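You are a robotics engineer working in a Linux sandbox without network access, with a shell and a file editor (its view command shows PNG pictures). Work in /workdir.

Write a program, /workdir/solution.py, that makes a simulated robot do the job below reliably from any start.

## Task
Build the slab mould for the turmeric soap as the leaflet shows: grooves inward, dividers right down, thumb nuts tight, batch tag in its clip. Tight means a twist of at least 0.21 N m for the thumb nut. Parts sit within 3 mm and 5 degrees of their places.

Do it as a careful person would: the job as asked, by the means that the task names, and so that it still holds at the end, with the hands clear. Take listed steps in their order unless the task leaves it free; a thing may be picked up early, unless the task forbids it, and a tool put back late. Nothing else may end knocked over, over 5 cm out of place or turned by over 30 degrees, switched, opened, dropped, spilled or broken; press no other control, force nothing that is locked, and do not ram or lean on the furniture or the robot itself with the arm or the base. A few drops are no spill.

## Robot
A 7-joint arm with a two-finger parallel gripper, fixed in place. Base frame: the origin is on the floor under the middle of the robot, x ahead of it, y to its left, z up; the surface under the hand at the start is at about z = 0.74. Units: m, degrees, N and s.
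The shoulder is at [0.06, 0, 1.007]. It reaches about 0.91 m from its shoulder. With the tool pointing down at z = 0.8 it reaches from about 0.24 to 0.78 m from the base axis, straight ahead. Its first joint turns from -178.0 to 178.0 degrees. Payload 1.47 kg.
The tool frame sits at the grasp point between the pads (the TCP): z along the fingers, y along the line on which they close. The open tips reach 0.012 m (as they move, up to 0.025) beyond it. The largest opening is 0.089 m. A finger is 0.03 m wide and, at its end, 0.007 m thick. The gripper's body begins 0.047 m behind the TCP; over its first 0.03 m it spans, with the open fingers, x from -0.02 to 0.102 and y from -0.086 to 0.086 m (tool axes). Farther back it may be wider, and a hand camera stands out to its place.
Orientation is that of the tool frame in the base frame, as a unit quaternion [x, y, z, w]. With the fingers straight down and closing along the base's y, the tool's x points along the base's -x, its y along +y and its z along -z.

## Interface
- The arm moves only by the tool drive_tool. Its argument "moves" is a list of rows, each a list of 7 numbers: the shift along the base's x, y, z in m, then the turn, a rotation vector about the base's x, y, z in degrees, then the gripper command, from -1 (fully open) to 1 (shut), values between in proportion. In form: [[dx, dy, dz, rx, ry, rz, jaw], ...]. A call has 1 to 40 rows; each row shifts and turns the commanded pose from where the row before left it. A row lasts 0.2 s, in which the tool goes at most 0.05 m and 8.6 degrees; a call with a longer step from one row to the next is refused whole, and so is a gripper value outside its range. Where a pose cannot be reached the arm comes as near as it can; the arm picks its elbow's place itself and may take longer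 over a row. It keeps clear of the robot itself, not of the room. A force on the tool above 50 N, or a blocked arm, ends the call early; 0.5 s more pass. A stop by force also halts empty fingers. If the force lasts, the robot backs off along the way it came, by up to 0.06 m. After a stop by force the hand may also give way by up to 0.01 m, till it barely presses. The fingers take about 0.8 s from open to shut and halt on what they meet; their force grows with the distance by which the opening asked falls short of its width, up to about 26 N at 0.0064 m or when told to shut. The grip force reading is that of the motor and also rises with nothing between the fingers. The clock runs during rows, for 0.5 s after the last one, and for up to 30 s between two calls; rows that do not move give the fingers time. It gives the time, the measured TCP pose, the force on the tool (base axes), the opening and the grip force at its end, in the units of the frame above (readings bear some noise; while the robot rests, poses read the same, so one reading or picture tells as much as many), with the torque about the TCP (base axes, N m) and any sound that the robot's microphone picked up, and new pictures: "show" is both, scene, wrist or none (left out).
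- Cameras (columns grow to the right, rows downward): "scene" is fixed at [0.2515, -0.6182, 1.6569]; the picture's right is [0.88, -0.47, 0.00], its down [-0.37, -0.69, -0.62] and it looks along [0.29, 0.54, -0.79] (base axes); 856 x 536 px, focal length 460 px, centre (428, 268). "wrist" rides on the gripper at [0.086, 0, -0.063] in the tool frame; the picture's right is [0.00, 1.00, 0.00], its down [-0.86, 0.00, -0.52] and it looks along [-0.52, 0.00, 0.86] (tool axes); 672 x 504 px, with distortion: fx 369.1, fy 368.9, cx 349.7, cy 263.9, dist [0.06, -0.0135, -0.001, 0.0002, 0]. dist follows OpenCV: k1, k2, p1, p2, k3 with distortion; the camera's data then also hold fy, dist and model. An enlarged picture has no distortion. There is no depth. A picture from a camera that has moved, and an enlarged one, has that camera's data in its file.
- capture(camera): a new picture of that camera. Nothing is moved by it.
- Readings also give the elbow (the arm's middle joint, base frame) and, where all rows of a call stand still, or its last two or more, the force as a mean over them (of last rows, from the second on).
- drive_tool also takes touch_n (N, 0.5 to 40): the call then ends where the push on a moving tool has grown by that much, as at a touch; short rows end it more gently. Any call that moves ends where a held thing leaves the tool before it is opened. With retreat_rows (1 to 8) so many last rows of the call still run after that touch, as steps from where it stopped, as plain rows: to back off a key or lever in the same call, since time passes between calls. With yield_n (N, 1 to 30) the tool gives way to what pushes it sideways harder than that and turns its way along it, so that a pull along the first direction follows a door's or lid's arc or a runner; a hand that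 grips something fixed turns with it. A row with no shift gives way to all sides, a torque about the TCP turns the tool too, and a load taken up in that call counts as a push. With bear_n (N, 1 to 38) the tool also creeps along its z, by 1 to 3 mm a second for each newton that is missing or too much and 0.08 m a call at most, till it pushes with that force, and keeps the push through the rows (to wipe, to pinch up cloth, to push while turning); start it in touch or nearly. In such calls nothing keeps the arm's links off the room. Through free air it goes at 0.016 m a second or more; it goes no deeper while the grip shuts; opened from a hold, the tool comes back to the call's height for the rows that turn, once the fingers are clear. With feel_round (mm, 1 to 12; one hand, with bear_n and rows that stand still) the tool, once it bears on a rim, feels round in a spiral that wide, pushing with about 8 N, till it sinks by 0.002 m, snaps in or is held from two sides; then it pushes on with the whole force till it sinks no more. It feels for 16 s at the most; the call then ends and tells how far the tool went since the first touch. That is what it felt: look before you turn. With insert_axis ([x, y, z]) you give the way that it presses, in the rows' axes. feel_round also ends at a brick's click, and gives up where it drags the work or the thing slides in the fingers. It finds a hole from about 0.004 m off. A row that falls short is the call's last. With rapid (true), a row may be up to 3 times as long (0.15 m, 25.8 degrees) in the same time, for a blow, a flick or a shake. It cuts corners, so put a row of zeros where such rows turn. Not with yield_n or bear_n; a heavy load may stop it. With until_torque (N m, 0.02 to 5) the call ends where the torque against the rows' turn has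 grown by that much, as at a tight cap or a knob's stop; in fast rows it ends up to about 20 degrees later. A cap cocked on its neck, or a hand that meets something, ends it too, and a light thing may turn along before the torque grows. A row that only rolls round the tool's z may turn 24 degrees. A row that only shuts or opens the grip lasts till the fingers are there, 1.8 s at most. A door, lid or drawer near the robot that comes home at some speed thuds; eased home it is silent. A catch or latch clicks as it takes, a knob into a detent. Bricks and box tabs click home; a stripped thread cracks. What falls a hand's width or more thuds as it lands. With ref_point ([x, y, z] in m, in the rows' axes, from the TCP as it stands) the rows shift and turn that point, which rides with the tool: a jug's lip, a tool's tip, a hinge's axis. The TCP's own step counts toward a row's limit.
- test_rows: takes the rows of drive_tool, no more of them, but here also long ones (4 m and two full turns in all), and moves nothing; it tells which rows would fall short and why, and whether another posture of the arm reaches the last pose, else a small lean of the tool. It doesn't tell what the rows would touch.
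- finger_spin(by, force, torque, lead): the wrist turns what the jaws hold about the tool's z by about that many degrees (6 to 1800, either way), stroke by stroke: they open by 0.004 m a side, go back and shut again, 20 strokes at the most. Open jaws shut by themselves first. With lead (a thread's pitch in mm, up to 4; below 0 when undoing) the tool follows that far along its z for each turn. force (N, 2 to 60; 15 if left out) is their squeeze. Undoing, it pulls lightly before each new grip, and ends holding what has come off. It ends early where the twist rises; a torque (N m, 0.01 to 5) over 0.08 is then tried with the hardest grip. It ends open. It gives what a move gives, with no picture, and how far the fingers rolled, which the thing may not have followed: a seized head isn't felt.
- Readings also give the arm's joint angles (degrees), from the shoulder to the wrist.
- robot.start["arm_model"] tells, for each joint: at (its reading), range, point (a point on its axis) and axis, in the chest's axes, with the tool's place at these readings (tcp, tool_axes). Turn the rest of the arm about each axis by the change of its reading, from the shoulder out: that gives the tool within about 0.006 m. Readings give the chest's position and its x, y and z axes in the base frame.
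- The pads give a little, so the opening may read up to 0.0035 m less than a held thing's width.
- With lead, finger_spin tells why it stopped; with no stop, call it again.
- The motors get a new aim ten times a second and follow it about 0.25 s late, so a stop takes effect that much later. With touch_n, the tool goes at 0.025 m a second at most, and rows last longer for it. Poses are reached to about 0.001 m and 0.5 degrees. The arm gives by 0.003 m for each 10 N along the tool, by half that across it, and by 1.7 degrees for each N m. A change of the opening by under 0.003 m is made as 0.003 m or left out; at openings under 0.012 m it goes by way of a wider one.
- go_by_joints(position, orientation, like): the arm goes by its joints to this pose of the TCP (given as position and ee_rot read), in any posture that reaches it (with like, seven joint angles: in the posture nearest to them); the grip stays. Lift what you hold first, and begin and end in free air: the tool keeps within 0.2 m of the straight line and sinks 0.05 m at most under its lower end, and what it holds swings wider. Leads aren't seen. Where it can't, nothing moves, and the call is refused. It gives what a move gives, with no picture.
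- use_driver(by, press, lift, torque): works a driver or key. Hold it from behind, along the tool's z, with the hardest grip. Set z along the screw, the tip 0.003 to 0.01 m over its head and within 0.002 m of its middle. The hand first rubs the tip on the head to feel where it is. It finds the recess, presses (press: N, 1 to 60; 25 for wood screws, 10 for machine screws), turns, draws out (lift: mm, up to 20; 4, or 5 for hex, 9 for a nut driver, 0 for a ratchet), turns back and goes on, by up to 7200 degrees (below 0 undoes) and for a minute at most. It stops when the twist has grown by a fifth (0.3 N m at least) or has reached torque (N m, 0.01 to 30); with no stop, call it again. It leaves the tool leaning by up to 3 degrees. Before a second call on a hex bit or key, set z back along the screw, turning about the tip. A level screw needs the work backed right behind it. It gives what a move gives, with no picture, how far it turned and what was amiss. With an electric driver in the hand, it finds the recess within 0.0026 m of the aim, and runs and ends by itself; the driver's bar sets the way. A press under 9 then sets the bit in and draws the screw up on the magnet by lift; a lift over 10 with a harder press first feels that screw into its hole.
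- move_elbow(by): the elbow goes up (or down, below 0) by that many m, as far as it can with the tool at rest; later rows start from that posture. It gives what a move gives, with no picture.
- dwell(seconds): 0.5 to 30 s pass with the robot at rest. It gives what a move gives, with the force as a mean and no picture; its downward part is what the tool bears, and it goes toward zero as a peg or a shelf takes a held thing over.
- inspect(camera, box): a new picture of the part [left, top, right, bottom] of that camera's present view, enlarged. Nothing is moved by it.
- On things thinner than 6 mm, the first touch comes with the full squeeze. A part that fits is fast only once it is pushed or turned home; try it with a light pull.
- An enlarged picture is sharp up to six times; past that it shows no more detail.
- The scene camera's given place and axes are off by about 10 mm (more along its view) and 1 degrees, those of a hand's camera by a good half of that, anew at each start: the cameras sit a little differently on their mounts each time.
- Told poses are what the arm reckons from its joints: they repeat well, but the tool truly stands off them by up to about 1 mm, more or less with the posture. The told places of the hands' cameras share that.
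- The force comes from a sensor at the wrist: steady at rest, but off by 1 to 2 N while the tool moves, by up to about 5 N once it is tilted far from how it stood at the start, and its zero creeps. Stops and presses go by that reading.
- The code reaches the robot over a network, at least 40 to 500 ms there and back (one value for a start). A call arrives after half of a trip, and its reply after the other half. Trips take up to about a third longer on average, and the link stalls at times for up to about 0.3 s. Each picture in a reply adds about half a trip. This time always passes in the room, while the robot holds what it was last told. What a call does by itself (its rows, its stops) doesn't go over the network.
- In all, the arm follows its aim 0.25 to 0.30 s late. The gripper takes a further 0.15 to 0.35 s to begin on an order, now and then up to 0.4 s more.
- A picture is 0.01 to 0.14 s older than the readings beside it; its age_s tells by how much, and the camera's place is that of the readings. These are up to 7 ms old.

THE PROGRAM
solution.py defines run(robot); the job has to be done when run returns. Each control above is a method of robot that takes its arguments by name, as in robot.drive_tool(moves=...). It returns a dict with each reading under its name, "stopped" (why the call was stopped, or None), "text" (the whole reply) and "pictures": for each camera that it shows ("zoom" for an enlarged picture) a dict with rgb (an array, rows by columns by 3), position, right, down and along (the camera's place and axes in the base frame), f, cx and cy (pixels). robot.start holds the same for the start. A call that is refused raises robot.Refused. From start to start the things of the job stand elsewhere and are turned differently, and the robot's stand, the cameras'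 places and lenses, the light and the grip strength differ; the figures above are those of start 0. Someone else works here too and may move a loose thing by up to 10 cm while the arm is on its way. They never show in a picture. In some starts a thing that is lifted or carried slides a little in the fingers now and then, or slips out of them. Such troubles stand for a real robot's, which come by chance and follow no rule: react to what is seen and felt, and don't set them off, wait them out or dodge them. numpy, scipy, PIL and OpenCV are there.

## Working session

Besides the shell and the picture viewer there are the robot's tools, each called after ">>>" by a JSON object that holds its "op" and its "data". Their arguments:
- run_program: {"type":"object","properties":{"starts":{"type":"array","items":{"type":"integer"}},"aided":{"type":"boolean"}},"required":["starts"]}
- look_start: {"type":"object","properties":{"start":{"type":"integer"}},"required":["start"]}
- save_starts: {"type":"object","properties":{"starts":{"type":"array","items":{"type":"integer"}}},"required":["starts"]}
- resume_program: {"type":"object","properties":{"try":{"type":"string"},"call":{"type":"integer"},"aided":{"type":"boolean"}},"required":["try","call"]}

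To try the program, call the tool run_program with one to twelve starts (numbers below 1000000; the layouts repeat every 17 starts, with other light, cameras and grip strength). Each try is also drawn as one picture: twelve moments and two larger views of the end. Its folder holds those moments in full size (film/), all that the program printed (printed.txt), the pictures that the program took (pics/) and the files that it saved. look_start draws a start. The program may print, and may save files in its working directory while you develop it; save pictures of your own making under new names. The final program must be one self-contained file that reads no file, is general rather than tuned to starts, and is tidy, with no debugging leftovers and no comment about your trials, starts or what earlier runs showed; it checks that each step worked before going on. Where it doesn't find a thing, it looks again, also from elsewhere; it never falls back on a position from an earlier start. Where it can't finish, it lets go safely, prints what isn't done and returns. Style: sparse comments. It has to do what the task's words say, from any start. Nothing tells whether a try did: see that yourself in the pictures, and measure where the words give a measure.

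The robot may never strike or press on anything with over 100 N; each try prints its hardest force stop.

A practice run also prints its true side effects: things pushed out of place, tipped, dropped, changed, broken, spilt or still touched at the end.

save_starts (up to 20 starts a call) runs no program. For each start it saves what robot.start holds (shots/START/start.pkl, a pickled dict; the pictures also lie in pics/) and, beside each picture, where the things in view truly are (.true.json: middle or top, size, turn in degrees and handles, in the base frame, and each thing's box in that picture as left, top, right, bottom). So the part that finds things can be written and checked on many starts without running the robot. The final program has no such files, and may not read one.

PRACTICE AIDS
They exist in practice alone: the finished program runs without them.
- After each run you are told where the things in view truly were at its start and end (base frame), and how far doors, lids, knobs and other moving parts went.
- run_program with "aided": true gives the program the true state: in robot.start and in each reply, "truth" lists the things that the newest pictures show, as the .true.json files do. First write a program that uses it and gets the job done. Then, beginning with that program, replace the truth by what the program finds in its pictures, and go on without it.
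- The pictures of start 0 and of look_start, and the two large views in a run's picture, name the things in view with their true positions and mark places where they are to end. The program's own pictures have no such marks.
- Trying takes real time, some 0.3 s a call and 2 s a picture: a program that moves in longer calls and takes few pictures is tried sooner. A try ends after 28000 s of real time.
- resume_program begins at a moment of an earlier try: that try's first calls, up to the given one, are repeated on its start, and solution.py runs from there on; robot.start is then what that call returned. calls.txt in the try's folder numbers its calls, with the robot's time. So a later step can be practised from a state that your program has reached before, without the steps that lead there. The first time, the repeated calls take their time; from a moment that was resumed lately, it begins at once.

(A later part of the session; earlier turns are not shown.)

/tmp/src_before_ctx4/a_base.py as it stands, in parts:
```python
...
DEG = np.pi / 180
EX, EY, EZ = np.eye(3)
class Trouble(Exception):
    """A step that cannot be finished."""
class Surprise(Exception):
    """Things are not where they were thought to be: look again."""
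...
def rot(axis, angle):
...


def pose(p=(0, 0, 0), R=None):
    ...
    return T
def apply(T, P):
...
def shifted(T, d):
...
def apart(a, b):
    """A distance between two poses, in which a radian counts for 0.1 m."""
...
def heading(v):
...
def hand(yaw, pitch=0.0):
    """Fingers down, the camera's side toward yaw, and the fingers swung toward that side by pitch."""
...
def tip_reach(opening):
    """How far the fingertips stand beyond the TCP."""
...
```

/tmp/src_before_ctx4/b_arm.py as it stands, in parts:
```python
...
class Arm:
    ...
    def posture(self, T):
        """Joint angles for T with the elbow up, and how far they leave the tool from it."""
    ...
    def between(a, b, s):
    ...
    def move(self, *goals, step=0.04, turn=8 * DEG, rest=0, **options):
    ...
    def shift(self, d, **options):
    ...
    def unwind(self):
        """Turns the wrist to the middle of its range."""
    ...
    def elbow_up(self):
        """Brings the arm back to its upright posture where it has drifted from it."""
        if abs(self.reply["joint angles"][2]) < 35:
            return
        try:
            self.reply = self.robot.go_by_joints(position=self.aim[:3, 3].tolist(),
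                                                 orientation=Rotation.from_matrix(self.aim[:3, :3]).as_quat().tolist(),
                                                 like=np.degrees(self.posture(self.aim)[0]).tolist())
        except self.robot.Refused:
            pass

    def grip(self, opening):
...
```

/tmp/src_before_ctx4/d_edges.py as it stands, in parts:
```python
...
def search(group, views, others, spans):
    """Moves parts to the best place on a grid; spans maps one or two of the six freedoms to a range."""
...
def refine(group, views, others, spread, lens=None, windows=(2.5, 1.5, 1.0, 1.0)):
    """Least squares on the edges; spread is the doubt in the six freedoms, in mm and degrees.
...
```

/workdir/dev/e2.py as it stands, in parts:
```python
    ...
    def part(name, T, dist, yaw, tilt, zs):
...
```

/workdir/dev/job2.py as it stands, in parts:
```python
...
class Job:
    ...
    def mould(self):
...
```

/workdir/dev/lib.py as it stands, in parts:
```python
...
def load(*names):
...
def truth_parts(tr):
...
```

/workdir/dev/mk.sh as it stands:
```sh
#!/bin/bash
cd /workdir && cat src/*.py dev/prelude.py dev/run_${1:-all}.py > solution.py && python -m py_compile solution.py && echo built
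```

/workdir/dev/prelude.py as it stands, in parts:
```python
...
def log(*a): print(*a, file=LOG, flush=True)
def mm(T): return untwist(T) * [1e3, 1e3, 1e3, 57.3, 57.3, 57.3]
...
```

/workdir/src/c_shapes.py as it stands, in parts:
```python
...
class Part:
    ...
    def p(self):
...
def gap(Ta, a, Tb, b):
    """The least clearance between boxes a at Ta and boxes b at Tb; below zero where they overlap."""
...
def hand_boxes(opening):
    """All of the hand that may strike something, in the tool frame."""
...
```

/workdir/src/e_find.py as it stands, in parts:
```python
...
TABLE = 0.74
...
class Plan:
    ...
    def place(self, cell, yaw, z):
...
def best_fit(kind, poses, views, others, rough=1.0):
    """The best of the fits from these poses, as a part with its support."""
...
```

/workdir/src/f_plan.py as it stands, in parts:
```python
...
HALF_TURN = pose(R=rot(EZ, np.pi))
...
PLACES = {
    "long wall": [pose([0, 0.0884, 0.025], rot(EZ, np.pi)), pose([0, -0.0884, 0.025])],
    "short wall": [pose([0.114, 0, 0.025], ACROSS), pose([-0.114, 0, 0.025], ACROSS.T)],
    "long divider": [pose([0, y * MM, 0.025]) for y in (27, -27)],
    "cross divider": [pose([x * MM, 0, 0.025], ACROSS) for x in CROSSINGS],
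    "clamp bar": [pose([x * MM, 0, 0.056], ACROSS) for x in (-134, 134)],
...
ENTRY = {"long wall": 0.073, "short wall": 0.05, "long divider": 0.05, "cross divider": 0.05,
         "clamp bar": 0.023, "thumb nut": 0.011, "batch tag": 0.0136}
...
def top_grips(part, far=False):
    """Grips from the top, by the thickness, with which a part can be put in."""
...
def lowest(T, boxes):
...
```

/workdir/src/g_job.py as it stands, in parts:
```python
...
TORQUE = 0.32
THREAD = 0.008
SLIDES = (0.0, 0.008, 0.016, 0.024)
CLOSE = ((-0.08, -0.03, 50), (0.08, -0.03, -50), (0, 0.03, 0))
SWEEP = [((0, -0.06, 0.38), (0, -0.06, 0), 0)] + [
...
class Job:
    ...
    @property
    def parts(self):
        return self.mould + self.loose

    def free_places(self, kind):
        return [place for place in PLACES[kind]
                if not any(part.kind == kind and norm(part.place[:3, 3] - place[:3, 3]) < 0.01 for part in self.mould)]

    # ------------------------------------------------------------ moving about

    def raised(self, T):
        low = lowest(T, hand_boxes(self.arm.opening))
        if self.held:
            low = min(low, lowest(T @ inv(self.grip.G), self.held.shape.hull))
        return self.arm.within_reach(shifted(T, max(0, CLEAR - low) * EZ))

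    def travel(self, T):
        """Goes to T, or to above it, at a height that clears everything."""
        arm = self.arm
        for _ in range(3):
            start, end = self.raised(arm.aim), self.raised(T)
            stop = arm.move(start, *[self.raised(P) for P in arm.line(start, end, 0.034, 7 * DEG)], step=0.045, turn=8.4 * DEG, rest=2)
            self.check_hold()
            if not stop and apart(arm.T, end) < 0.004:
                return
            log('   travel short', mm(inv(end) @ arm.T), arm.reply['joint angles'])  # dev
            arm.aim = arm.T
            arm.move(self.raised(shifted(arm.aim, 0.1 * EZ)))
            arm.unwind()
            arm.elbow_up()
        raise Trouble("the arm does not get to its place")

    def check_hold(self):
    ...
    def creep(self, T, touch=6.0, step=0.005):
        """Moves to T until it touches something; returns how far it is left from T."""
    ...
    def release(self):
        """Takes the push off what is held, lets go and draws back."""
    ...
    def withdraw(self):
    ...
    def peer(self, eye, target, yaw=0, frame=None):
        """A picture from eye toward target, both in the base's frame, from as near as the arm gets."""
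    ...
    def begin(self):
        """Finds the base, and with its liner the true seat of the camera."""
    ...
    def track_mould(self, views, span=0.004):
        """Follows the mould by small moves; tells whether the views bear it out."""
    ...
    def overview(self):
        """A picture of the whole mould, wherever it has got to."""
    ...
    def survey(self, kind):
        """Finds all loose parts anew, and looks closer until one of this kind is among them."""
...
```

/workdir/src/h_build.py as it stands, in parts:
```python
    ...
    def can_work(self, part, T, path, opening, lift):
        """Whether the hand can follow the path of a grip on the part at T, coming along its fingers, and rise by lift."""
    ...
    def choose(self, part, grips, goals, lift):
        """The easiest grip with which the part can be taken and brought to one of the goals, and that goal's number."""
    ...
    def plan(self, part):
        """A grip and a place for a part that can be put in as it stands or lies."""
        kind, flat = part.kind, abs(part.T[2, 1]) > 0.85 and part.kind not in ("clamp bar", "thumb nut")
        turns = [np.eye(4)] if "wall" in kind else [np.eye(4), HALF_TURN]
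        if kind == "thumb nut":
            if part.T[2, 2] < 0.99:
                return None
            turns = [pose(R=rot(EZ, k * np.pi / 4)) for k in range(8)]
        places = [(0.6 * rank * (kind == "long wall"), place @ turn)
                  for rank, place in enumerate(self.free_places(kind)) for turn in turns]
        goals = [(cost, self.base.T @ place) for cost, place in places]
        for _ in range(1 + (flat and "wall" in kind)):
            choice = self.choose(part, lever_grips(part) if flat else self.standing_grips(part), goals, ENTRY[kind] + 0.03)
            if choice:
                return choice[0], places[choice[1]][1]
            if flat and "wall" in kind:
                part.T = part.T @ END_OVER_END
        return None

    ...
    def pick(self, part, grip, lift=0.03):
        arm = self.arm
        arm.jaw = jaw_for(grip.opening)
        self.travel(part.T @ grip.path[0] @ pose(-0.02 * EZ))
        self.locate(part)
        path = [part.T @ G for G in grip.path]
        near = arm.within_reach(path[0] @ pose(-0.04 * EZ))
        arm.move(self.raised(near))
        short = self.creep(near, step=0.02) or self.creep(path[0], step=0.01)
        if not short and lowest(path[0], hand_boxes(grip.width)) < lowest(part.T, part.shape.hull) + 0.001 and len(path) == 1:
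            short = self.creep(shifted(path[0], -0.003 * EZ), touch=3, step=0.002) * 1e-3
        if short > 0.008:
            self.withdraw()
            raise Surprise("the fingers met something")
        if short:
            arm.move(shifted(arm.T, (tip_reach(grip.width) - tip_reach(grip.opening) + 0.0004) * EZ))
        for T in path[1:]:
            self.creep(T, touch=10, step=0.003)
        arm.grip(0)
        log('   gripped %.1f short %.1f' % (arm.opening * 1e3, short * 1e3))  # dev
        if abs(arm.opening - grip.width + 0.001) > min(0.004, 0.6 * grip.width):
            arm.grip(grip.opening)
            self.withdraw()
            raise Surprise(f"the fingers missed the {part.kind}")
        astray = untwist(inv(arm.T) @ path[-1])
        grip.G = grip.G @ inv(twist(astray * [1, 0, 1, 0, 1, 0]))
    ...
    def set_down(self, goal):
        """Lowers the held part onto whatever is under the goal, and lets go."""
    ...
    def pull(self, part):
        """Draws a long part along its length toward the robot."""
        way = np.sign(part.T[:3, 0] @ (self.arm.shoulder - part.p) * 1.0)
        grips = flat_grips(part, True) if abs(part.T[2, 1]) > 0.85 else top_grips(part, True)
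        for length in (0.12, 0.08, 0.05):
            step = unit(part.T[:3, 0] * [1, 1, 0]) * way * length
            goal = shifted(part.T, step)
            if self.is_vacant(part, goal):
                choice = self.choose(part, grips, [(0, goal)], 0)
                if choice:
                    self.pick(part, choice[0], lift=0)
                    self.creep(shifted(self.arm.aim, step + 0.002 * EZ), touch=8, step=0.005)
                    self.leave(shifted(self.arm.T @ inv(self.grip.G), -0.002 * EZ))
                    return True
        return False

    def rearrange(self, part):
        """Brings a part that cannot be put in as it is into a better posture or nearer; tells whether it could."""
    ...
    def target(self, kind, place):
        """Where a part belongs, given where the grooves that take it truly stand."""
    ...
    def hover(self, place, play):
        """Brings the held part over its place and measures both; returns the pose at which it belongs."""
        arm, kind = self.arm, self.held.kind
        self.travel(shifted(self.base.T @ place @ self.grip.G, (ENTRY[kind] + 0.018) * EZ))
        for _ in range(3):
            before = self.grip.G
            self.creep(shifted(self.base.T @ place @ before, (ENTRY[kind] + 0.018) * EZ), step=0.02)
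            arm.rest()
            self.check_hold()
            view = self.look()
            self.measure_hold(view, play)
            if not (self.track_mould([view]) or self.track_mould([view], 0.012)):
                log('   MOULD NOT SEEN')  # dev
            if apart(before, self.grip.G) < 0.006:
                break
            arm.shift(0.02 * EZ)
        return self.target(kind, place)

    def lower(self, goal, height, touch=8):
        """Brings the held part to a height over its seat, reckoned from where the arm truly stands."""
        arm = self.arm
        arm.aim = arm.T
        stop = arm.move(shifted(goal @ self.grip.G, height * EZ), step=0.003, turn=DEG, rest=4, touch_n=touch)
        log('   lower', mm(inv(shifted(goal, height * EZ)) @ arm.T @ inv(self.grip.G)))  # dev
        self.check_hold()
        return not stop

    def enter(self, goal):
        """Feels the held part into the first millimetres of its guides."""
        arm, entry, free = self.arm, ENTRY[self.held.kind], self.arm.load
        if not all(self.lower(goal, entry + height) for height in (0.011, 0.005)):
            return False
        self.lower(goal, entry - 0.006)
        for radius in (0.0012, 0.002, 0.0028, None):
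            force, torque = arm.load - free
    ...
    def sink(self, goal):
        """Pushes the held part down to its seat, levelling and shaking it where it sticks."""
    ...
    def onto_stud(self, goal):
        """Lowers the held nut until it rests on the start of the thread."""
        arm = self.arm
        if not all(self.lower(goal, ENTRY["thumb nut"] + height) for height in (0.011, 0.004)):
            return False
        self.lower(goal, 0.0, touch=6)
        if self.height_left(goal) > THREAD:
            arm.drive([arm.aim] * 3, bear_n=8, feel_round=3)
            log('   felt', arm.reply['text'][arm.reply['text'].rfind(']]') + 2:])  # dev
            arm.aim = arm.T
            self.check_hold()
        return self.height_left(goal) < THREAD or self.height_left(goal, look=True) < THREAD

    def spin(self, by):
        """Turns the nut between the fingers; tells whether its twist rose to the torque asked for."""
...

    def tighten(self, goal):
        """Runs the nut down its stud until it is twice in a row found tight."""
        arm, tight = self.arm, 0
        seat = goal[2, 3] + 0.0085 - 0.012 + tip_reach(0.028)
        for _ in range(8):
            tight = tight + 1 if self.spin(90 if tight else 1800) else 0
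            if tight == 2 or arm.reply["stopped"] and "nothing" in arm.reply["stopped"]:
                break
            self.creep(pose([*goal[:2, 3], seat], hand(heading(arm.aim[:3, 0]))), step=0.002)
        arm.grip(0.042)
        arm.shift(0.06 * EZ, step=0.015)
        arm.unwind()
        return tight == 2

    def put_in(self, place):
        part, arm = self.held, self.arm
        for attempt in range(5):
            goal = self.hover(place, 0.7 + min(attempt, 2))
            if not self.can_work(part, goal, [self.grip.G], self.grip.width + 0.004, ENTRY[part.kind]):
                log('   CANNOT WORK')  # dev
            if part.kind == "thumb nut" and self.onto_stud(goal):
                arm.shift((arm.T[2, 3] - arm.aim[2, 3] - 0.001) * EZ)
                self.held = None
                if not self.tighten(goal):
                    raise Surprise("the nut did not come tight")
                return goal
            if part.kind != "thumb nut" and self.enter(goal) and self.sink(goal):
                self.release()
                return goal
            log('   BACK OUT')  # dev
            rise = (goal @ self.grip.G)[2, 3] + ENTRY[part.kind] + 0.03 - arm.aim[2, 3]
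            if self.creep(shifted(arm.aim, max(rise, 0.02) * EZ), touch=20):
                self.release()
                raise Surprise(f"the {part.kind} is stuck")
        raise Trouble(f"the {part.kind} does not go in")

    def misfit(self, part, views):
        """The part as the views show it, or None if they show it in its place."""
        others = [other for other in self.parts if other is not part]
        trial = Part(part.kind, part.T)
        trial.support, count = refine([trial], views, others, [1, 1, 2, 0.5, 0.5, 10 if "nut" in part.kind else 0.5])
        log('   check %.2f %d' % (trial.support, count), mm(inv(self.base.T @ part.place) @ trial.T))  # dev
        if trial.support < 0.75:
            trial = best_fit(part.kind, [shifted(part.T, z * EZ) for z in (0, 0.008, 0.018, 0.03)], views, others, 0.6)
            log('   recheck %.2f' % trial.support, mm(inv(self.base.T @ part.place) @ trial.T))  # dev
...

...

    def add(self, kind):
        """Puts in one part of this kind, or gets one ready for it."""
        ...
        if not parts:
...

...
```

View /workdir/start0/pics/000_scene.png

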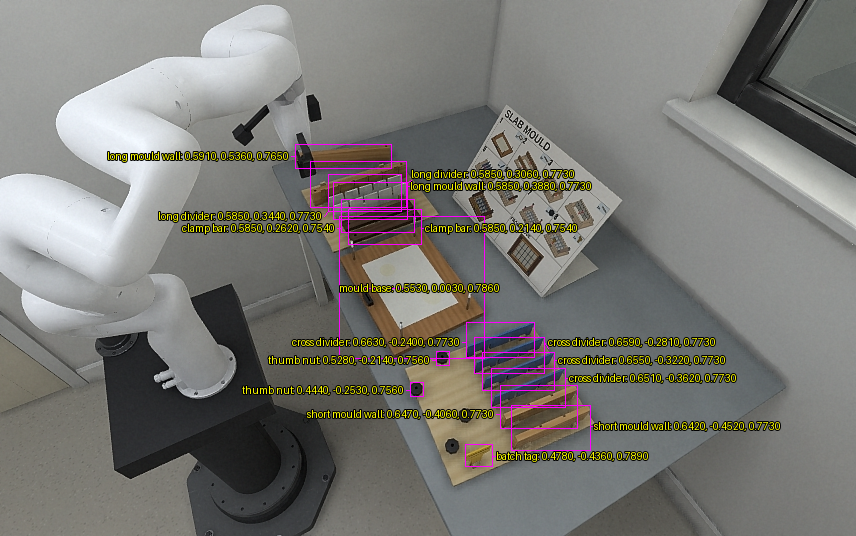

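```bash
cd /workdir && cat dev/t15.py dev/lay.py; cat runs/016_start1/log.txt | head -60
```

```text
from lib import *
import time
L=pickle.load(open('dev/layouts.pkl','rb'))
class R: start=pickle.load(open('shots/0/start.pkl','rb'))
def mkjob(k):
    job=Job(R); ps=truth_parts(L[k]); b=[p for p in ps if p.kind=='base'][0]
    if b.T[:2,1]@b.T[:2,3]<0: b.T=b.T@HALF_TURN
    job.base=b; job.site=b.T; job.mould=[b,Part('clip',b.T)]; job.loose=[p for p in ps if p is not b]
    for p in job.loose:
        if p.tilt>80: p.T=p.T@pose(R=rot(EX,np.pi/2))
    job.room=surroundings(job.site,job.loose)
    return job
if __name__=='__main__':
  for k in map(int,sys.argv[1:]) if len(sys.argv)>1 else L:
    job=mkjob(k); out='%2d'%k; t0=time.time()
    for kind in PLACES:
        for p in sorted([p for p in job.loose if p.kind==kind],key=lambda p:norm(p.p-job.base.p)):
            pl=job.plan(p); nm=kind[0]+kind.split()[1][0]
            if pl:
                g,place=pl; z=g.G[:3,2]; lean=np.degrees(norm(rotvec((inv(g.G)@g.path[0])[:3,:3])))
                out+=' %s%.0f'%(nm,np.degrees(np.arcsin(z[0])))+('L%.0f'%lean if lean>1 else '')+('c%.1f'%(g.cost-3*abs(np.arcsin(z[0]))) if g.cost-3*abs(np.arcsin(z[0]))>.01 else '')
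            else: out+=' %s:NONE'%nm; place=job.free_places(kind)[0]
            job.loose.remove(p); p.T=job.base.T@place; p.place=place; job.mould.append(p)
    print(out,'%.0fs'%(time.time()-t0))
from lib import *
L=pickle.load(open('dev/layouts.pkl','rb'))
for k,l in L.items():
    ps=truth_parts(l); b=[p for p in ps if p.kind=='base'][0]
    if b.T[:2,1]@b.T[:2,3]<0: b.T=b.T@HALF_TURN
    s='%2d base(%.0f,%.0f,%.0f)'%(k,b.p[0]*1e3,b.p[1]*1e3,np.degrees(heading(b.T[:3,1])))
    for kind in ('long wall','clamp bar','batch tag','thumb nut'):
        for p in ps:
            if p.kind==kind:
                T=inv(b.T)@p.T
                s+=' %s(%.0f,%.0f,%.0f%s%s)'%(kind[0],T[0,3]*1e3,T[1,3]*1e3,p.p[2]*1e3-740,'' if 'nut' in kind else ' y%.0f'%np.degrees(heading(T[:3,0])),' t%.0f'%p.tilt if p.tilt else '')
    print(s)
[-22 -14  -4 120  -1  74   3] [[-175.0, 175.0], [-116.0, 118.0], [-175.0, 175.0], [-3.0, 181.0], [-175.0, 175.0], [-95.0, 178.0], [-175.0, 175.0]]
elbow [ 31  43  33  63 -22  79  60] [ 35  41  24  64 -16  78  58] dz 5 dt 1.2 dev 11 -11 [ 0.6  0.4  0.   0.  -0.1  0.2] None
elbow [  1 -18  14 138   5  60 -78] [  1 -18  14 138   5  60 -78] dz 0 dt 1.0 dev 1 -1 [-0.7  0.6  0.6 -0.1 -0.1 -0. ] None
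elbow [ -6 -79  29 165  28  66   2] [ 19 -70  11 166   0  60  26] dz 45 dt 1.5 dev 13 -0 [ 0.1  0.7  0.2  0.  -0.1  0.4] None
elbow [ -4  27 -33  96  17  61 -32] [-14  25 -20  97  10  60 -28] dz 5 dt 1.3 dev 10 -10 [ 1.1  1.1  0.4  0.  -0.   0.1] None
elbow [  -8  -24  -14  152   -8   52 -116] [  -8  -24  -14  152   -8   52 -116] dz 0 dt 1.0 dev 3 -0 [-2.3 -0.1  0.7 -0.1 -0.2  0.1] None
elbow [ -8  -1   5 129   0  51  -3] [ -8  -1   5 129   0  51  -3] dz -0 dt 1.0 dev 3 -1 [-0.2  1.7  0.6  0.1 -0.2 -0.1] None
elbow [  8 -74  19 167  12  61  15] [ 21 -71  10 167  -2  60  27] dz 17 dt 1.3 dev 5 -1 [-0.2  2.   0.7 -0.1  0.1  0.3] None
elbow [ 32  42  31  64 -21  79  60] [ 38  40  20  64 -13  77  56] dz 6 dt 1.2 dev 10 -10 [-0.8  1.1 -0.1 -0.1  0.1  0.1] None
elbow [ 12  16  -2 100   1  64 100] [ 12  16  -2 100   1  64 100] dz 0 dt 1.1 dev 2 -0 [ 1.8  1.3 -0.3 -0.1  0.1 -0.2] None
elbow [ 34 -70   0 166 -16  62  39] [ 34 -69   0 166 -16  62  39] dz 0 dt 1.1 dev 2 -0 [-0.   1.5 -0.1  0.1  0.   0.1] None
elbow [ 12  36 -55  96  31  66 -42] [-16  24 -18  97   8  60 -27] dz 25 dt 1.6 dev 35 -32 [ 0.2  2.3 -0.2 -0.1  0.1 -0. ] None
joints [41 39 14 66 -9 76 54] [49 39  1 64 -1 77 50] dz -3 dt 1.2 dev 4 -2 [ 0.   0.4  0.3 -0.2 -0.1 -0.1] None
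joints [ 25 -18  -9 138  -3  60 -72] [ 15 -18   0 138   0  60 -75] dz -0 dt 1.1 dev 1 -0 [-0.2  0.2 -0.3 -0.2  0.2 -0. ] None
joints [  2 -76  24 166  19  63   9] [ 35 -69  -1 166 -17  62  40] dz 34 dt 1.6 dev 8 -0 [ 0.2  0.1  0.3  0.1 -0.2  0.2] None
joints [ 12  35 -54  96  31  65 -41] [-31  24  -1  97   0  60 -22] dz 26 dt 2.0 dev 33 -31 [ 0.3 -0.2 -0.5 -0.  -0.1  0.1] None
joints [ -24  -24    2  152    1   52 -123] [ -21  -24   -1  152    0   52 -121] dz -0 dt 1.1 dev 2 -0 [ 0.  -0.1  0.3  0.1  0.1  0. ] None
joints [-22  -1  20 130   0  51  -2] [-22  -1  20 129   0  52  -2] dz -0 dt 1.4 dev 1 -0 [ 0.3  0.1 -0.2 -0.2 -0.1  0.1] None
joints [  1 -76  25 166  20  63   8] [ 35 -69  -1 166 -17  62  40] dz 37 dt 1.8 dev 9 -0 [ 0.  -0.1  0.2  0.2 -0.2  0.2] None
joints [43 40 12 64 -8 77 54] [49 39  2 64 -2 76 51] dz 1 dt 1.2 dev 2 -1 [-0.1  0.2  0.4  0.   0.2  0.2] None
joints [ 31  17 -23 100   7  65  95] [ 11  16  -1 100   0  65 100] dz 1 dt 1.4 dev 3 -3 [-0.4  0.2 -0.1 -0.1  0.1 -0.2] None
joints [ 32 -69   1 166 -15  62  38] [ 35 -69  -1 166 -17  62  40] dz -0 dt 1.0 dev 1 -0 [ 0.6 -0.3 -0.1  0.1  0.   0.1] None
joints [ 11  35 -54  96  31  66 -41] [-31  23   0  98   0  59 -22] dz 27 dt 2.0 dev 33 -31 [-0.2  0.3  0.2 -0.2  0.  -0. ] None
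```

```bash
cd /workdir && python - <<'EOF'
import re
def sub(path, old, new):
    s = open(path).read(); assert s.count(old) == 1, (path, old, s.count(old)); open(path, 'w').write(s.replace(old, new))

sub('src/b_arm.py', '''        if abs(self.reply["joint angles"][2]) < 35:
            return
        try:
            self.reply = self.robot.go_by_joints(position=self.aim[:3, 3].tolist(),
                                                 orientation=Rotation.from_matrix(self.aim[:3, :3]).as_quat().tolist(),
                                                 like=np.degrees(self.posture(self.aim)[0]).tolist())
        except self.robot.Refused:
            pass
''', '''        drift = abs(self.reply["joint angles"][2])
        if drift < 18:
            return
        q, miss = self.posture(self.aim)
        try:
            if drift > 33:
                self.reply = self.robot.move_elbow(by=0.3)
            if miss < 0.002:
                self.reply = self.robot.go_by_joints(position=self.aim[:3, 3].tolist(), like=np.degrees(q).tolist(),
                                                     orientation=Rotation.from_matrix(self.aim[:3, :3]).as_quat().tolist())
        except self.robot.Refused as refusal:
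            log('   refused', refusal)  # dev
            self.aim = self.T
''')

sub('src/g_job.py', '''            self.check_hold()
            if not stop and apart(arm.T, end) < 0.004:
                return
''', '''            self.check_hold()
            if not stop and apart(arm.T, end) < 0.006:
                arm.elbow_up()
                return self.check_hold()
''')

sub('src/h_build.py', '''    def lower(self, goal, height, touch=8):
        """Brings the held part to a height over its seat, reckoned from where the arm truly stands."""
        arm = self.arm
        arm.aim = arm.T
        stop = arm.move(shifted(goal @ self.grip.G, height * EZ), step=0.003, turn=DEG, rest=4, touch_n=touch)
        log('   lower', mm(inv(shifted(goal, height * EZ)) @ arm.T @ inv(self.grip.G)))  # dev
        self.check_hold()
        return not stop

    def enter(self, goal):
        """Feels the held part into the first millimetres of its guides."""
        arm, entry, free = self.arm, ENTRY[self.held.kind], self.arm.load
        if not all(self.lower(goal, entry + height) for height in (0.011, 0.005)):
            return False
        self.lower(goal, entry - 0.006)
''', '''    def lower(self, goal, heights, touch=8):
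        """Brings the held part down by stages, averaging out the arm's lag; tells whether it came freely to the last stage."""
        arm = self.arm
        for stage, height in enumerate(heights, 1):
            arm.aim = arm.between(arm.aim, arm.T, 1 / stage)
            stop = arm.move(shifted(goal @ self.grip.G, height * EZ), step=0.003, turn=DEG, rest=4, touch_n=touch)
            log('   lower', mm(inv(shifted(goal, height * EZ)) @ arm.T @ inv(self.grip.G)))  # dev
            self.check_hold()
            if stop:
                break
        return stage == len(heights)

    def enter(self, goal):
        """Feels the held part into the first millimetres of its guides."""
        arm, entry, free = self.arm, ENTRY[self.held.kind], self.arm.load
        if not self.lower(goal, entry + np.array([0.011, 0.005, -0.006])):
            return False
''')
sub('src/h_build.py', '''        if not all(self.lower(goal, ENTRY["thumb nut"] + height) for height in (0.011, 0.004)):
            return False
        self.lower(goal, 0.0, touch=6)
''', '''        if not self.lower(goal, (0.022, 0.015, 0.0), touch=6):
            return False
''')

s = open('src/h_build.py').read()
i = s.index('    def misfit(self, part, views):')
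s = s[:i] + '''    def register(self, view, part):
        """Takes the arm's small errors out of a view, by all of the mould but this part."""
        known, before = [other for other in self.mould if other is not part], self.base.T
        search(known, [view], self.parts, {0: 0.003, 1: 0.003})
        support, count = refine(known, [view], self.parts, [1.5, 1.5, 1, 0.2, 0.2, 0.3])
        log('   register %.2f %d' % (support, count), mm(inv(before) @ self.base.T))  # dev
        back = before @ inv(self.base.T)
        view.told = back @ view.told
        for other in known:
            other.T = back @ other.T

    def misfit(self, part, views):
        """The part as the views show it, or None if they show it in its place."""
        others = [other for other in self.parts if other is not part]
        trial, nut = Part(part.kind, part.T), part.kind == "thumb nut"
        if nut:
            search([trial], views, others, {5: np.pi / 8})
        trial.support, count = refine([trial], views, others, [1, 1, 2, 0.5, 0.5, 10 if nut else 0.5])
        log('   check %.2f %d' % (trial.support, count), mm(inv(self.base.T @ part.place) @ trial.T))  # dev
        if trial.support < 0.75:
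            trial = best_fit(part.kind, [shifted(trial.T, z * EZ) for z in (0, 0.008, 0.018, 0.03)], views, others, 0.6)
            log('   recheck %.2f' % trial.support, mm(inv(self.base.T @ part.place) @ trial.T))  # dev
        if trial.support > 0.55 and self.offset(trial, part.place) < 0.0028:
            part.T = shifted(trial.T, (part.p[2] - trial.p[2]) * EZ) if nut else part.T
            return None
        return trial

    def offset(self, part, place):
        """How far the ends of a part's top are beside or above where they belong."""
        marks = part.shape.half * [[-1, 0, 1], [1, 0, 1]] * [part.kind != "thumb nut", 1, 1]
        return norm(np.maximum(apply(part.T, marks) - apply(self.base.T @ place, marks), [-1, -1, 0]), axis=1).max()

    def confirm(self, part):
        """Checks from above and aslant that a part is in its place, and measures where all others now stand."""
        self.mould.append(part)
        x, y = part.place[:2, 3]
        side = 1 if x >= 0 else -1
        views = [self.overview(), self.peer((0.8 * x - 0.12 * side, 0.4 * y + 0.09, 0.24), (0.8 * x, 0.4 * y - 0.03, 0), 45 * side)]
        for other in self.mould[2:-1]:
            refine([other], views[:1], self.parts, [1, 1, 0, 0, 0, 10 if "nut" in other.kind else 0.4])
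        for view in views:
            self.register(view, part)
        astray = self.misfit(part, views)
        if astray is None:
            refine([part], views, self.parts, [1, 1, 0, 0, 0, 10 if "nut" in part.kind else 0.4])
            return
        log('   NOT IN PLACE')  # dev
        self.mould.remove(part)
        if astray.support < 0.62:
            self.lost_at = part.p
            raise Surprise(f"the {part.kind} is not in its place")
        self.loose.append(astray)

''' + s[s.index('    def add(self, kind):'):]
open('src/h_build.py', 'w').write(s)
EOF
ls runs/015_start1; tail -5 runs/015_start1/printed.txt; dev/mk.sh
```

```text
calls.txt
film
film.png
log.txt
pics
printed.txt
shots.pkl
solution.py
built
```

```bash
cd /workdir && python - <<'EOF'
def sub(path, old, new):
    s = open(path).read(); assert s.count(old) == 1, (path, old, s.count(old)); open(path, 'w').write(s.replace(old, new))

sub('src/g_job.py', '''    # ------------------------------------------------------------ moving about
''', '''    def placings(self, kind):
        """The free places with every turn in which a part may sit there, each with a cost."""
        count = 1 if "wall" in kind else 8 if kind == "thumb nut" else 2
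        return [(0.6 * rank * (kind == "long wall"), place @ pose(R=rot(EZ, 2 * np.pi * k / count)))
                for rank, place in enumerate(self.free_places(kind)) for k in range(count)]

    # ------------------------------------------------------------ moving about
''')
sub('src/h_build.py', '''        turns = [np.eye(4)] if "wall" in kind else [np.eye(4), HALF_TURN]
        if kind == "thumb nut":
            if part.T[2, 2] < 0.99:
                return None
            turns = [pose(R=rot(EZ, k * np.pi / 4)) for k in range(8)]
        places = [(0.6 * rank * (kind == "long wall"), place @ turn)
                  for rank, place in enumerate(self.free_places(kind)) for turn in turns]
''', '''        if kind == "thumb nut" and part.T[2, 2] < 0.99:
            return None
        places = self.placings(kind)
''')
sub('src/h_build.py', "self.arm.shoulder - part.p) * 1.0)", "self.arm.shoulder - part.p))")
sub('src/h_build.py', '''        if not short and lowest(path[0], hand_boxes(grip.width)) < lowest(part.T, part.shape.hull) + 0.001 and len(path) == 1:
            short = self.creep(shifted(path[0], -0.003 * EZ), touch=3, step=0.002) * 1e-3
        if short > 0.008:
            self.withdraw()
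            raise Surprise("the fingers met something")
        if short:
''', '''        if short > 0.008:
            self.withdraw()
            raise Surprise("the fingers met something")
        if not short and lowest(path[0], hand_boxes(grip.width)) < lowest(part.T, part.shape.hull) + 0.001 and len(path) == 1:
            short = self.creep(shifted(path[0], -0.003 * EZ), touch=3, step=0.002)
        if short:
''')

s = open('src/h_build.py').read()
i, j = s.index('    def tighten(self, goal):'), s.index('    def register(self, view, part):')
s = s[:i] + '''    def tighten(self, goal):
        """Runs the held nut down its stud until it is twice in a row found tight."""
        arm, tight = self.arm, 0
        arm.shift((arm.T[2, 3] - arm.aim[2, 3] - 0.001) * EZ)
        self.held = None
        seat = goal[2, 3] + 0.0085 - 0.012 + tip_reach(0.028)
        for _ in range(8):
            tight = tight + 1 if self.spin(90 if tight else 1800) else 0
            if tight == 2 or "nothing" in (arm.reply["stopped"] or ""):
                break
            self.creep(pose([*goal[:2, 3], seat], hand(heading(arm.aim[:3, 0]))), step=0.002)
        arm.grip(0.042)
        arm.shift(0.06 * EZ, step=0.015)
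        arm.unwind()
        if tight < 2:
            self.lost_at = goal[:3, 3]
            raise Surprise("the nut did not come tight")

    def put_in(self, place):
        """Puts the held part into its place and returns its pose there; puts it back if it will not go in."""
        part, arm = self.held, self.arm
        for attempt in range(5):
            goal = self.hover(place, 0.7 + min(attempt, 2))
            if not self.can_work(part, goal, [self.grip.G], self.grip.width + 0.004, ENTRY[part.kind]):  # dev
                log('   CANNOT WORK')  # dev
            if part.kind == "thumb nut" and self.onto_stud(goal):
                self.tighten(goal)
                return goal
            if part.kind != "thumb nut" and self.enter(goal) and self.sink(goal):
                self.release()
                return goal
            log('   BACK OUT')  # dev
            rise = (goal @ self.grip.G)[2, 3] + ENTRY[part.kind] + 0.03 - arm.aim[2, 3]
            if self.creep(shifted(arm.aim, max(rise, 0.02) * EZ), touch=20):
                self.release()
                raise Surprise(f"the {part.kind} is stuck")
        self.set_down(self.taken_at)
        raise Surprise(f"the {part.kind} does not go in")

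    # ------------------------------------------------------------ checking

''' + s[j:]
i = s.index('    def add(self, kind):')
s = s[:i] + '''    # ------------------------------------------------------------ the whole job

    def adopt(self, part):
        """Takes a loose part that has come to sit in a free place as put in; a nut there is tightened. Tells whether it sat so."""
        nut = part.kind == "thumb nut"
        place = min((place for _, place in self.placings(part.kind)), key=lambda place: apart(self.base.T @ place, part.T))
        goal = self.base.T @ place
        if nut and norm((part.p - goal[:3, 3])[:2]) < 0.004 and part.T[2, 2] > 0.97 and part.p[2] > goal[2, 3] - 0.004:
            choice = self.choose(part, top_grips(part), [(0, goal)], 0.02)
            if not choice:
                return False
            self.pick(part, choice[0], lift=0)
            self.lower(goal, (0.0,), touch=6)
            self.tighten(goal)
        elif self.offset(part, place) < FIT and apart(goal, part.T) < 0.01:
            self.loose.remove(part)
        else:
            return False
        log('# adopted', part.kind)  # dev
        part.T, part.place = self.target(part.kind, place), place
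        self.confirm(part)
        return True

    def is_in_the_way(self, part):
        """Whether a loose part lies on the mould, or on another loose part."""
        space = self.base.shape.hull[:1] * [1, 1, 0] + [[0, 0, 0], [0, 0, 0.1]]
        return gap(self.base.T, space, part.T, part.shape.hull) < 0 or any(
            other.p[2] < part.p[2] and gap(part.T, part.shape.hull, other.T, other.shape.hull) < 0.001 for other in self.loose)

    def add(self, kind):
        """Puts in one part of this kind, or gets one ready for it."""
        parts = [part for part in self.loose if part.kind == kind]
        if not parts:
            raise Surprise(f"no {kind} is in sight")
        if any(self.adopt(part) for part in parts):
            return
        for group in ([part for part in parts if self.is_in_the_way(part)], parts):
            plans = [(part, *plan) for part in group for plan in [self.plan(part)] if plan]
            if plans:
                part, grip, place = max(plans, key=lambda plan: abs(plan[1].G[0, 2]) - norm(plan[0].p - self.base.p) / 10)
                log('#', kind, apply(inv(self.site), part.p) * 1e3, part.T[2, :3] * 100, 'cost %.2f' % grip.cost, 'G', mm(grip.G)[:3], 'z', grip.G[:3, 2] * 100, '%.0fs' % self.arm.reply['time_s'])  # dev
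                self.pick(part, grip)
                part.T, part.place = self.put_in(place), place
                return self.confirm(part)
            if group: log('# rearrange', kind, [(apply(inv(self.site), part.p) * 1e3, part.T[2, :3] * 100) for part in group])  # dev
            if any(self.rearrange(part) for part in group):
                return
        raise Surprise(f"there is no way to take the {kind}")

    def build(self):
        self.begin()
        self.survey("long wall")
        for kind in PLACES:
            setbacks = 0
            for _ in range(len(PLACES[kind]) + 16):
                if not self.free_places(kind):
                    break
                try:
                    self.add(kind)
                except Surprise as surprise:
                    log('SURPRISE', surprise)  # dev
                    setbacks += 1
                    if setbacks > 6:
                        raise Trouble(str(surprise)) from None
                    self.survey(kind)
            if self.free_places(kind):
                raise Trouble(f"a {kind} does not stay in its place")

    def stand_clear(self):
        """Sets down anything still held, and lifts the hand clear."""
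        arm = self.arm
        if self.held:
            arm.move(pose([*arm.aim[:2, 3], TABLE], arm.aim[:3, :3]), step=0.005, touch_n=4)
            self.release()
        arm.move(self.raised(shifted(arm.aim, 0.03 * EZ)))
'''
s = s.replace("self.offset(trial, part.place) < 0.0028", "self.offset(trial, part.place) < FIT")
s = s.replace('''            if not (self.track_mould([view]) or self.track_mould([view], 0.012)):
                log('   MOULD NOT SEEN')  # dev
''', '''            if not self.track_mould([view]):
                self.track_mould([view], 0.012)
''')
open('src/h_build.py', 'w').write(s)
sub('src/g_job.py', "THREAD = 0.008\n", "THREAD = 0.008\nFIT = 0.0028\n")
EOF
cat > dev/sum.py <<'EOF'
"""one line per run: outcome, troubles, true end errors"""
from lib import *
import re, os
def true_errors(tr):
    ps=truth_parts(tr); b=[p for p in ps if p.kind=='base']
    if not b: return 'no base'
    b=b[0]; out=[]
    if b.T[:2,1]@b.T[:2,3]<0: b.T=b.T@HALF_TURN
    worst=0; bad=[]
    for kind in PLACES:
        for pl in PLACES[kind]:
            c=[inv(b.T@pl)@p.T for p in ps if p.kind==kind]
            if not c: bad.append(kind); continue
            T=min(c,key=lambda T:norm(T[:3,3])); e=norm(T[:3,3])*1e3
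            if e>2.5: bad.append('%s %s'%(kind,np.round(T[:3,3]*1e3)))
            else: worst=max(worst,e)
    return 'worst %.1f'%worst+(' BAD %d %s'%(len(bad),bad[:2]) if bad else '')
for d in sorted(sum((glob.glob('runs/'+a+'*') for a in sys.argv[1:]),[]),key=lambda d:(d[:8],int(d.split('start')[1]))):
    if not os.path.exists(d+'/log.txt'): print(d,'no log'); continue
    L=open(d+'/log.txt').read(); ls=L.strip().split('\n')
    ev=[]; cur=''
    for l in ls:
        if l.startswith('# '):
            w=l.split(); cur=w[1][0]+w[2][0]
            if w[1] in('rearrange','adopted'): ev.append(w[1][:5]+':'+w[2][0]+w[3][0])
        for key,tag in (('BACK OUT','back'),('CANNOT','cannot'),('NOT IN PLACE','notin'),('travel short','short'),('DROPPED','DROP'),('refused','refused'),('recheck','recheck'),('felt','felt')):
            if key in l: ev.append(cur+':'+tag)
        if l.startswith('SURPRISE') and 'slipped' not in l: ev.append('['+l[9:]+']')
    ev2=[]
    for e in ev:
        if ev2 and ev2[-1][0]==e: ev2[-1][1]+=1
        else: ev2.append([e,1])
    sup=[float(x) for x in re.findall(r'  check (\S+)',L)]
    err=''
    if os.path.exists(d+'/shots.pkl'):
        S=pickle.load(open(d+'/shots.pkl','rb'))
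        if S and S[-1]['truth']: err=true_errors(S[-1]['truth'])
    s=int(d.split('start')[1])
    print(d[5:],'L%d'%(s%17),ls[-1][:70],'|',err,'| minchk %.2f |'%min(sup+[1]),' '.join(e+('x%d'%n if n>1 else '') for e,n in ev2)[:420])
EOF
dev/mk.sh
```

```text
built
```

>>> {"op": "run_program", "data": {"starts": [1,8,13,4], "aided": true}}

```text
start 1: the program ran to its end; ended at 3162 s after 1357 calls; force stops 0; side effects: none; picture: runs/017_start1/film.png
truly, at the start (base frame, m): mould base middle [0.511, 0.102, 0.786], turned -90.0 degrees; short mould wall middle [0.544, -0.294, 0.773], turned -7.0 degrees; long divider middle [0.489, 0.463, 0.773], turned 6.0 degrees; clamp bar middle [0.497, 0.381, 0.754], turned -84.0 degrees; long mould wall middle [0.479, 0.557, 0.773], turned -174.0 degrees; long mould wall middle [0.484, 0.507, 0.773], turned -174.0 degrees; long divider middle [0.492, 0.425, 0.773], turned 6.0 degrees; clamp bar middle [0.502, 0.334, 0.754], turned -84.0 degrees; short mould wall middle [0.538, -0.34, 0.773], turned -7.0 degrees; cross divider middle [0.565, -0.128, 0.773], turned -7.0 degrees; cross divider middle [0.56, -0.169, 0.773], turned -7.0 degrees; cross divider middle [0.554, -0.21, 0.773], turned -7.0 degrees; batch tag middle [0.374, -0.319, 0.789], turned -7.0 degrees; cross divider middle [0.549, -0.251, 0.773], turned -7.0 degrees; thumb nut middle [0.431, -0.112, 0.756], turned -97.0 degrees; thumb nut middle [0.363, -0.118, 0.756], turned -59.0 degrees
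truly, at the end (base frame, m): mould base middle [0.511, 0.103, 0.786], turned -90.0 degrees; short mould wall middle [0.511, -0.012, 0.785], turned 0.0 degrees; long divider middle [0.537, 0.102, 0.785], turned 90.0 degrees; clamp bar middle [0.51, -0.031, 0.816], turned -90.0 degrees; long mould wall middle [0.422, 0.102, 0.785], turned -90.0 degrees; long mould wall middle [0.599, 0.103, 0.785], turned 90.0 degrees; long divider middle [0.483, 0.102, 0.785], turned 90.0 degrees; clamp bar middle [0.511, 0.237, 0.816], turned -90.0 degrees; short mould wall middle [0.509, 0.217, 0.785], turned 180.0 degrees; cross divider middle [0.51, 0.036, 0.785], turned 0.0 degrees; cross divider middle [0.51, 0.08, 0.785], turned 0.0 degrees; cross divider middle [0.51, 0.124, 0.785], turned 0.0 degrees; batch tag middle [0.405, 0.103, 0.801], turned 90.0 degrees; cross divider middle [0.51, 0.169, 0.785], turned 0.0 degrees; thumb nut middle [0.423, 0.237, 0.83], turned -68.0 degrees; thumb nut middle [0.598, -0.032, 0.83], turned -70.0 degrees

start 8: the program ran to its end; ended at 3290 s after 1487 calls; force stops 0; side effects: none; picture: runs/017_start8/film.png
truly, at the start (base frame, m): mould base middle [0.616, 0.006, 0.786], turned -92.0 degrees; short mould wall middle [0.645, -0.395, 0.773], turned -3.0 degrees; long divider middle [0.585, 0.344, 0.773], turned 0.0 degrees; clamp bar middle [0.585, 0.262, 0.754], turned -90.0 degrees; long mould wall middle [0.585, 0.438, 0.773], turned 180.0 degrees; long mould wall middle [0.62, 0.53, 0.765], turned -19.0 degrees; long divider middle [0.585, 0.306, 0.773], turned 0.0 degrees; clamp bar middle [0.585, 0.214, 0.754], turned -90.0 degrees; short mould wall middle [0.643, -0.441, 0.773], turned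 -3.0 degrees; cross divider middle [0.653, -0.229, 0.773], turned -3.0 degrees; cross divider middle [0.651, -0.27, 0.773], turned -3.0 degrees; cross divider middle [0.649, -0.311, 0.773], turned -3.0 degrees; batch tag middle [0.478, -0.433, 0.789], turned -3.0 degrees; cross divider middle [0.647, -0.351, 0.773], turned -3.0 degrees; thumb nut middle [0.518, -0.222, 0.756], turned -93.0 degrees; thumb nut middle [0.47, -0.272, 0.756], turned -93.0 degrees
truly, at the end (base frame, m): mould base middle [0.616, 0.006, 0.786], turned -92.0 degrees; short mould wall middle [0.622, 0.12, 0.785], turned 178.0 degrees; long divider middle [0.643, 0.005, 0.785], turned 87.0 degrees; clamp bar middle [0.585, 0.262, 0.754], turned -90.0 degrees; long mould wall middle [0.705, 0.003, 0.785], turned 88.0 degrees; long mould wall middle [0.527, 0.009, 0.785], turned -92.0 degrees; long divider middle [0.589, 0.007, 0.785], turned 87.0 degrees; clamp bar middle [0.585, 0.214, 0.754], turned -90.0 degrees; short mould wall middle [0.61, -0.108, 0.785], turned -2.0 degrees; cross divider middle [0.62, 0.071, 0.785], turned -2.0 degrees; cross divider middle [0.661, -0.274, 0.773], turned -3.0 degrees; cross divider middle [0.649, -0.314, 0.773], turned -3.0 degrees; batch tag middle [0.477, -0.435, 0.789], turned -3.0 degrees; cross divider middle [0.647, -0.355, 0.773], turned -3.0 degrees; thumb nut middle [0.518, -0.224, 0.756], turned -93.0 degrees; thumb nut middle [0.471, -0.273, 0.756], turned -93.0 degrees

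start 13: the program ran to its end; ended at 1828 s after 643 calls; force stops 0; side effects: none; picture: runs/017_start13/film.png
truly, at the start (base frame, m): mould base middle [0.492, 0.157, 0.786], turned -87.0 degrees; short mould wall middle [0.561, -0.238, 0.773], turned 3.0 degrees; long divider middle [0.494, 0.515, 0.773], turned 4.0 degrees; clamp bar middle [0.501, 0.434, 0.754], turned -86.0 degrees; long mould wall middle [0.487, 0.609, 0.773], turned -176.0 degrees; long mould wall middle [0.491, 0.559, 0.773], turned -176.0 degrees; long divider middle [0.497, 0.478, 0.773], turned 4.0 degrees; clamp bar middle [0.504, 0.386, 0.754], turned -86.0 degrees; short mould wall middle [0.563, -0.284, 0.773], turned 3.0 degrees; cross divider middle [0.552, -0.071, 0.773], turned 3.0 degrees; cross divider middle [0.554, -0.112, 0.773], turned 3.0 degrees; cross divider middle [0.556, -0.153, 0.773], turned 3.0 degrees; batch tag middle [0.398, -0.292, 0.789], turned 3.0 degrees; cross divider middle [0.558, -0.194, 0.773], turned 3.0 degrees; thumb nut middle [0.435, -0.074, 0.756], turned -75.0 degrees; thumb nut middle [0.397, -0.125, 0.756], turned 122.0 degrees
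truly, at the end (base frame, m): mould base middle [0.491, 0.157, 0.786], turned -87.0 degrees; short mould wall middle [0.496, 0.043, 0.785], turned 3.0 degrees; long divider middle [0.518, 0.158, 0.785], turned 93.0 degrees; clamp bar middle [0.498, 0.024, 0.816], turned -87.0 degrees; long mould wall middle [0.58, 0.162, 0.785], turned 93.0 degrees; long mould wall middle [0.402, 0.153, 0.785], turned -87.0 degrees; long divider middle [0.464, 0.156, 0.785], turned 93.0 degrees; clamp bar middle [0.484, 0.292, 0.816], turned -87.0 degrees; short mould wall middle [0.486, 0.271, 0.785], turned -177.0 degrees; cross divider middle [0.494, 0.092, 0.785], turned 3.0 degrees; cross divider middle [0.492, 0.135, 0.785], turned 3.0 degrees; cross divider middle [0.49, 0.179, 0.785], turned 3.0 degrees; batch tag middle [0.382, 0.151, 0.801], turned 93.0 degrees; cross divider middle [0.487, 0.223, 0.785], turned 3.0 degrees; thumb nut middle [0.396, 0.286, 0.83], turned -20.0 degrees; thumb nut middle [0.586, 0.028, 0.83], turned 117.0 degrees

start 4: the program ran to its end; ended at 1847 s after 624 calls; force stops 0; side effects: none; picture: runs/017_start4/film.png
truly, at the start (base frame, m): mould base middle [0.578, -0.003, 0.786], turned -93.0 degrees; short mould wall middle [0.648, -0.394, 0.773], turned -2.0 degrees; long divider middle [0.564, 0.369, 0.773], turned 0.0 degrees; clamp bar middle [0.564, 0.287, 0.754], turned -90.0 degrees; long mould wall middle [0.564, 0.463, 0.773], turned -180.0 degrees; long mould wall middle [0.606, 0.525, 0.749], turned 178.0 degrees; long divider middle [0.564, 0.331, 0.773], turned 0.0 degrees; clamp bar middle [0.564, 0.239, 0.754], turned -90.0 degrees; short mould wall middle [0.646, -0.44, 0.773],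 turned -2.0 degrees; cross divider middle [0.655, -0.228, 0.773], turned -2.0 degrees; cross divider middle [0.653, -0.269, 0.773], turned -2.0 degrees; cross divider middle [0.651, -0.31, 0.773], turned -2.0 degrees; batch tag middle [0.481, -0.433, 0.789], turned -2.0 degrees; cross divider middle [0.65, -0.351, 0.773], turned -2.0 degrees; thumb nut middle [0.539, -0.231, 0.756], turned -27.0 degrees; thumb nut middle [0.473, -0.272, 0.756], turned -92.0 degrees
truly, at the end (base frame, m): mould base middle [0.578, -0.003, 0.786], turned -93.0 degrees; short mould wall middle [0.584, 0.11, 0.785], turned 176.0 degrees; long divider middle [0.605, -0.005, 0.785], turned 87.0 degrees; clamp bar middle [0.571, -0.137, 0.816], turned -93.0 degrees; long mould wall middle [0.667, -0.009, 0.785], turned 87.0 degrees; long mould wall middle [0.489, 0.002, 0.785], turned -93.0 degrees; long divider middle [0.551, -0.002, 0.785], turned 87.0 degrees; clamp bar middle [0.586, 0.13, 0.816], turned -93.0 degrees; short mould wall middle [0.573, -0.118, 0.785], turned -4.0 degrees; cross divider middle [0.582, 0.063, 0.785], turned -4.0 degrees; cross divider middle [0.58, 0.018, 0.785], turned -3.0 degrees; cross divider middle [0.577, -0.026, 0.785], turned -4.0 degrees; batch tag middle [0.468, 0.003, 0.801], turned 87.0 degrees; cross divider middle [0.574, -0.069, 0.785], turned -4.0 degrees; thumb nut middle [0.658, -0.142, 0.83], turned -25.0 degrees; thumb nut middle [0.673, 0.126, 0.83], turned -83.0 degrees
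```

```bash
cd /workdir; python dev/sum.py 017
```

```text
017_start1 L1 <run_path>.Trouble: no batch tag is in sight | worst 2.0 BAD 3 ['thumb nut [   0. -176.   -1.]', 'thumb nut [  1. 175.  -1.]'] | minchk 0.34 | cd:backx6 [the cross divider does not go in] cd:back tn:felt bt:recheck bt:notin [the fingers missed the batch tag] [no batch tag is in sight]x6
017_start4 L4 DONE 1847s | worst 1.6 BAD 2 ['thumb nut [  0. 176.  -1.]', 'thumb nut [  1. 175.  -1.]'] | minchk 0.69 | rearr:lw lw:backx2 tn:feltx2 bt:recheck
017_start8 L8 <run_path>.Trouble: the cross divider does not go in | worst 2.0 BAD 10 ['cross divider [ 2. 43.  0.]', 'cross divider [ 2. 87.  0.]'] | minchk 0.34 | cd:back cd:recheck cd:notin cd:backx2 cd:cannot cd:back cd:cannot cd:back cd:cannot cd:back [the cross divider does not go in] cd:backx5 [the cross divider does not go in] cd:backx5 [the cross divider does not go in] cd:backx5 [the cross divider does not go in] cd:backx5 [the cross divider does not go in] cd:backx5 [the cross divider does not go in] cd:backx5 [the cross divider does not go in]
017_start13 L13 DONE 1827s | worst 1.2 BAD 2 ['thumb nut [   0. -176.   -1.]', 'thumb nut [ -0. 176.  -1.]'] | minchk 0.66 | :refused lw:refusedx2 sw:DROP sw:refused tn:feltx2 bt:recheck
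```

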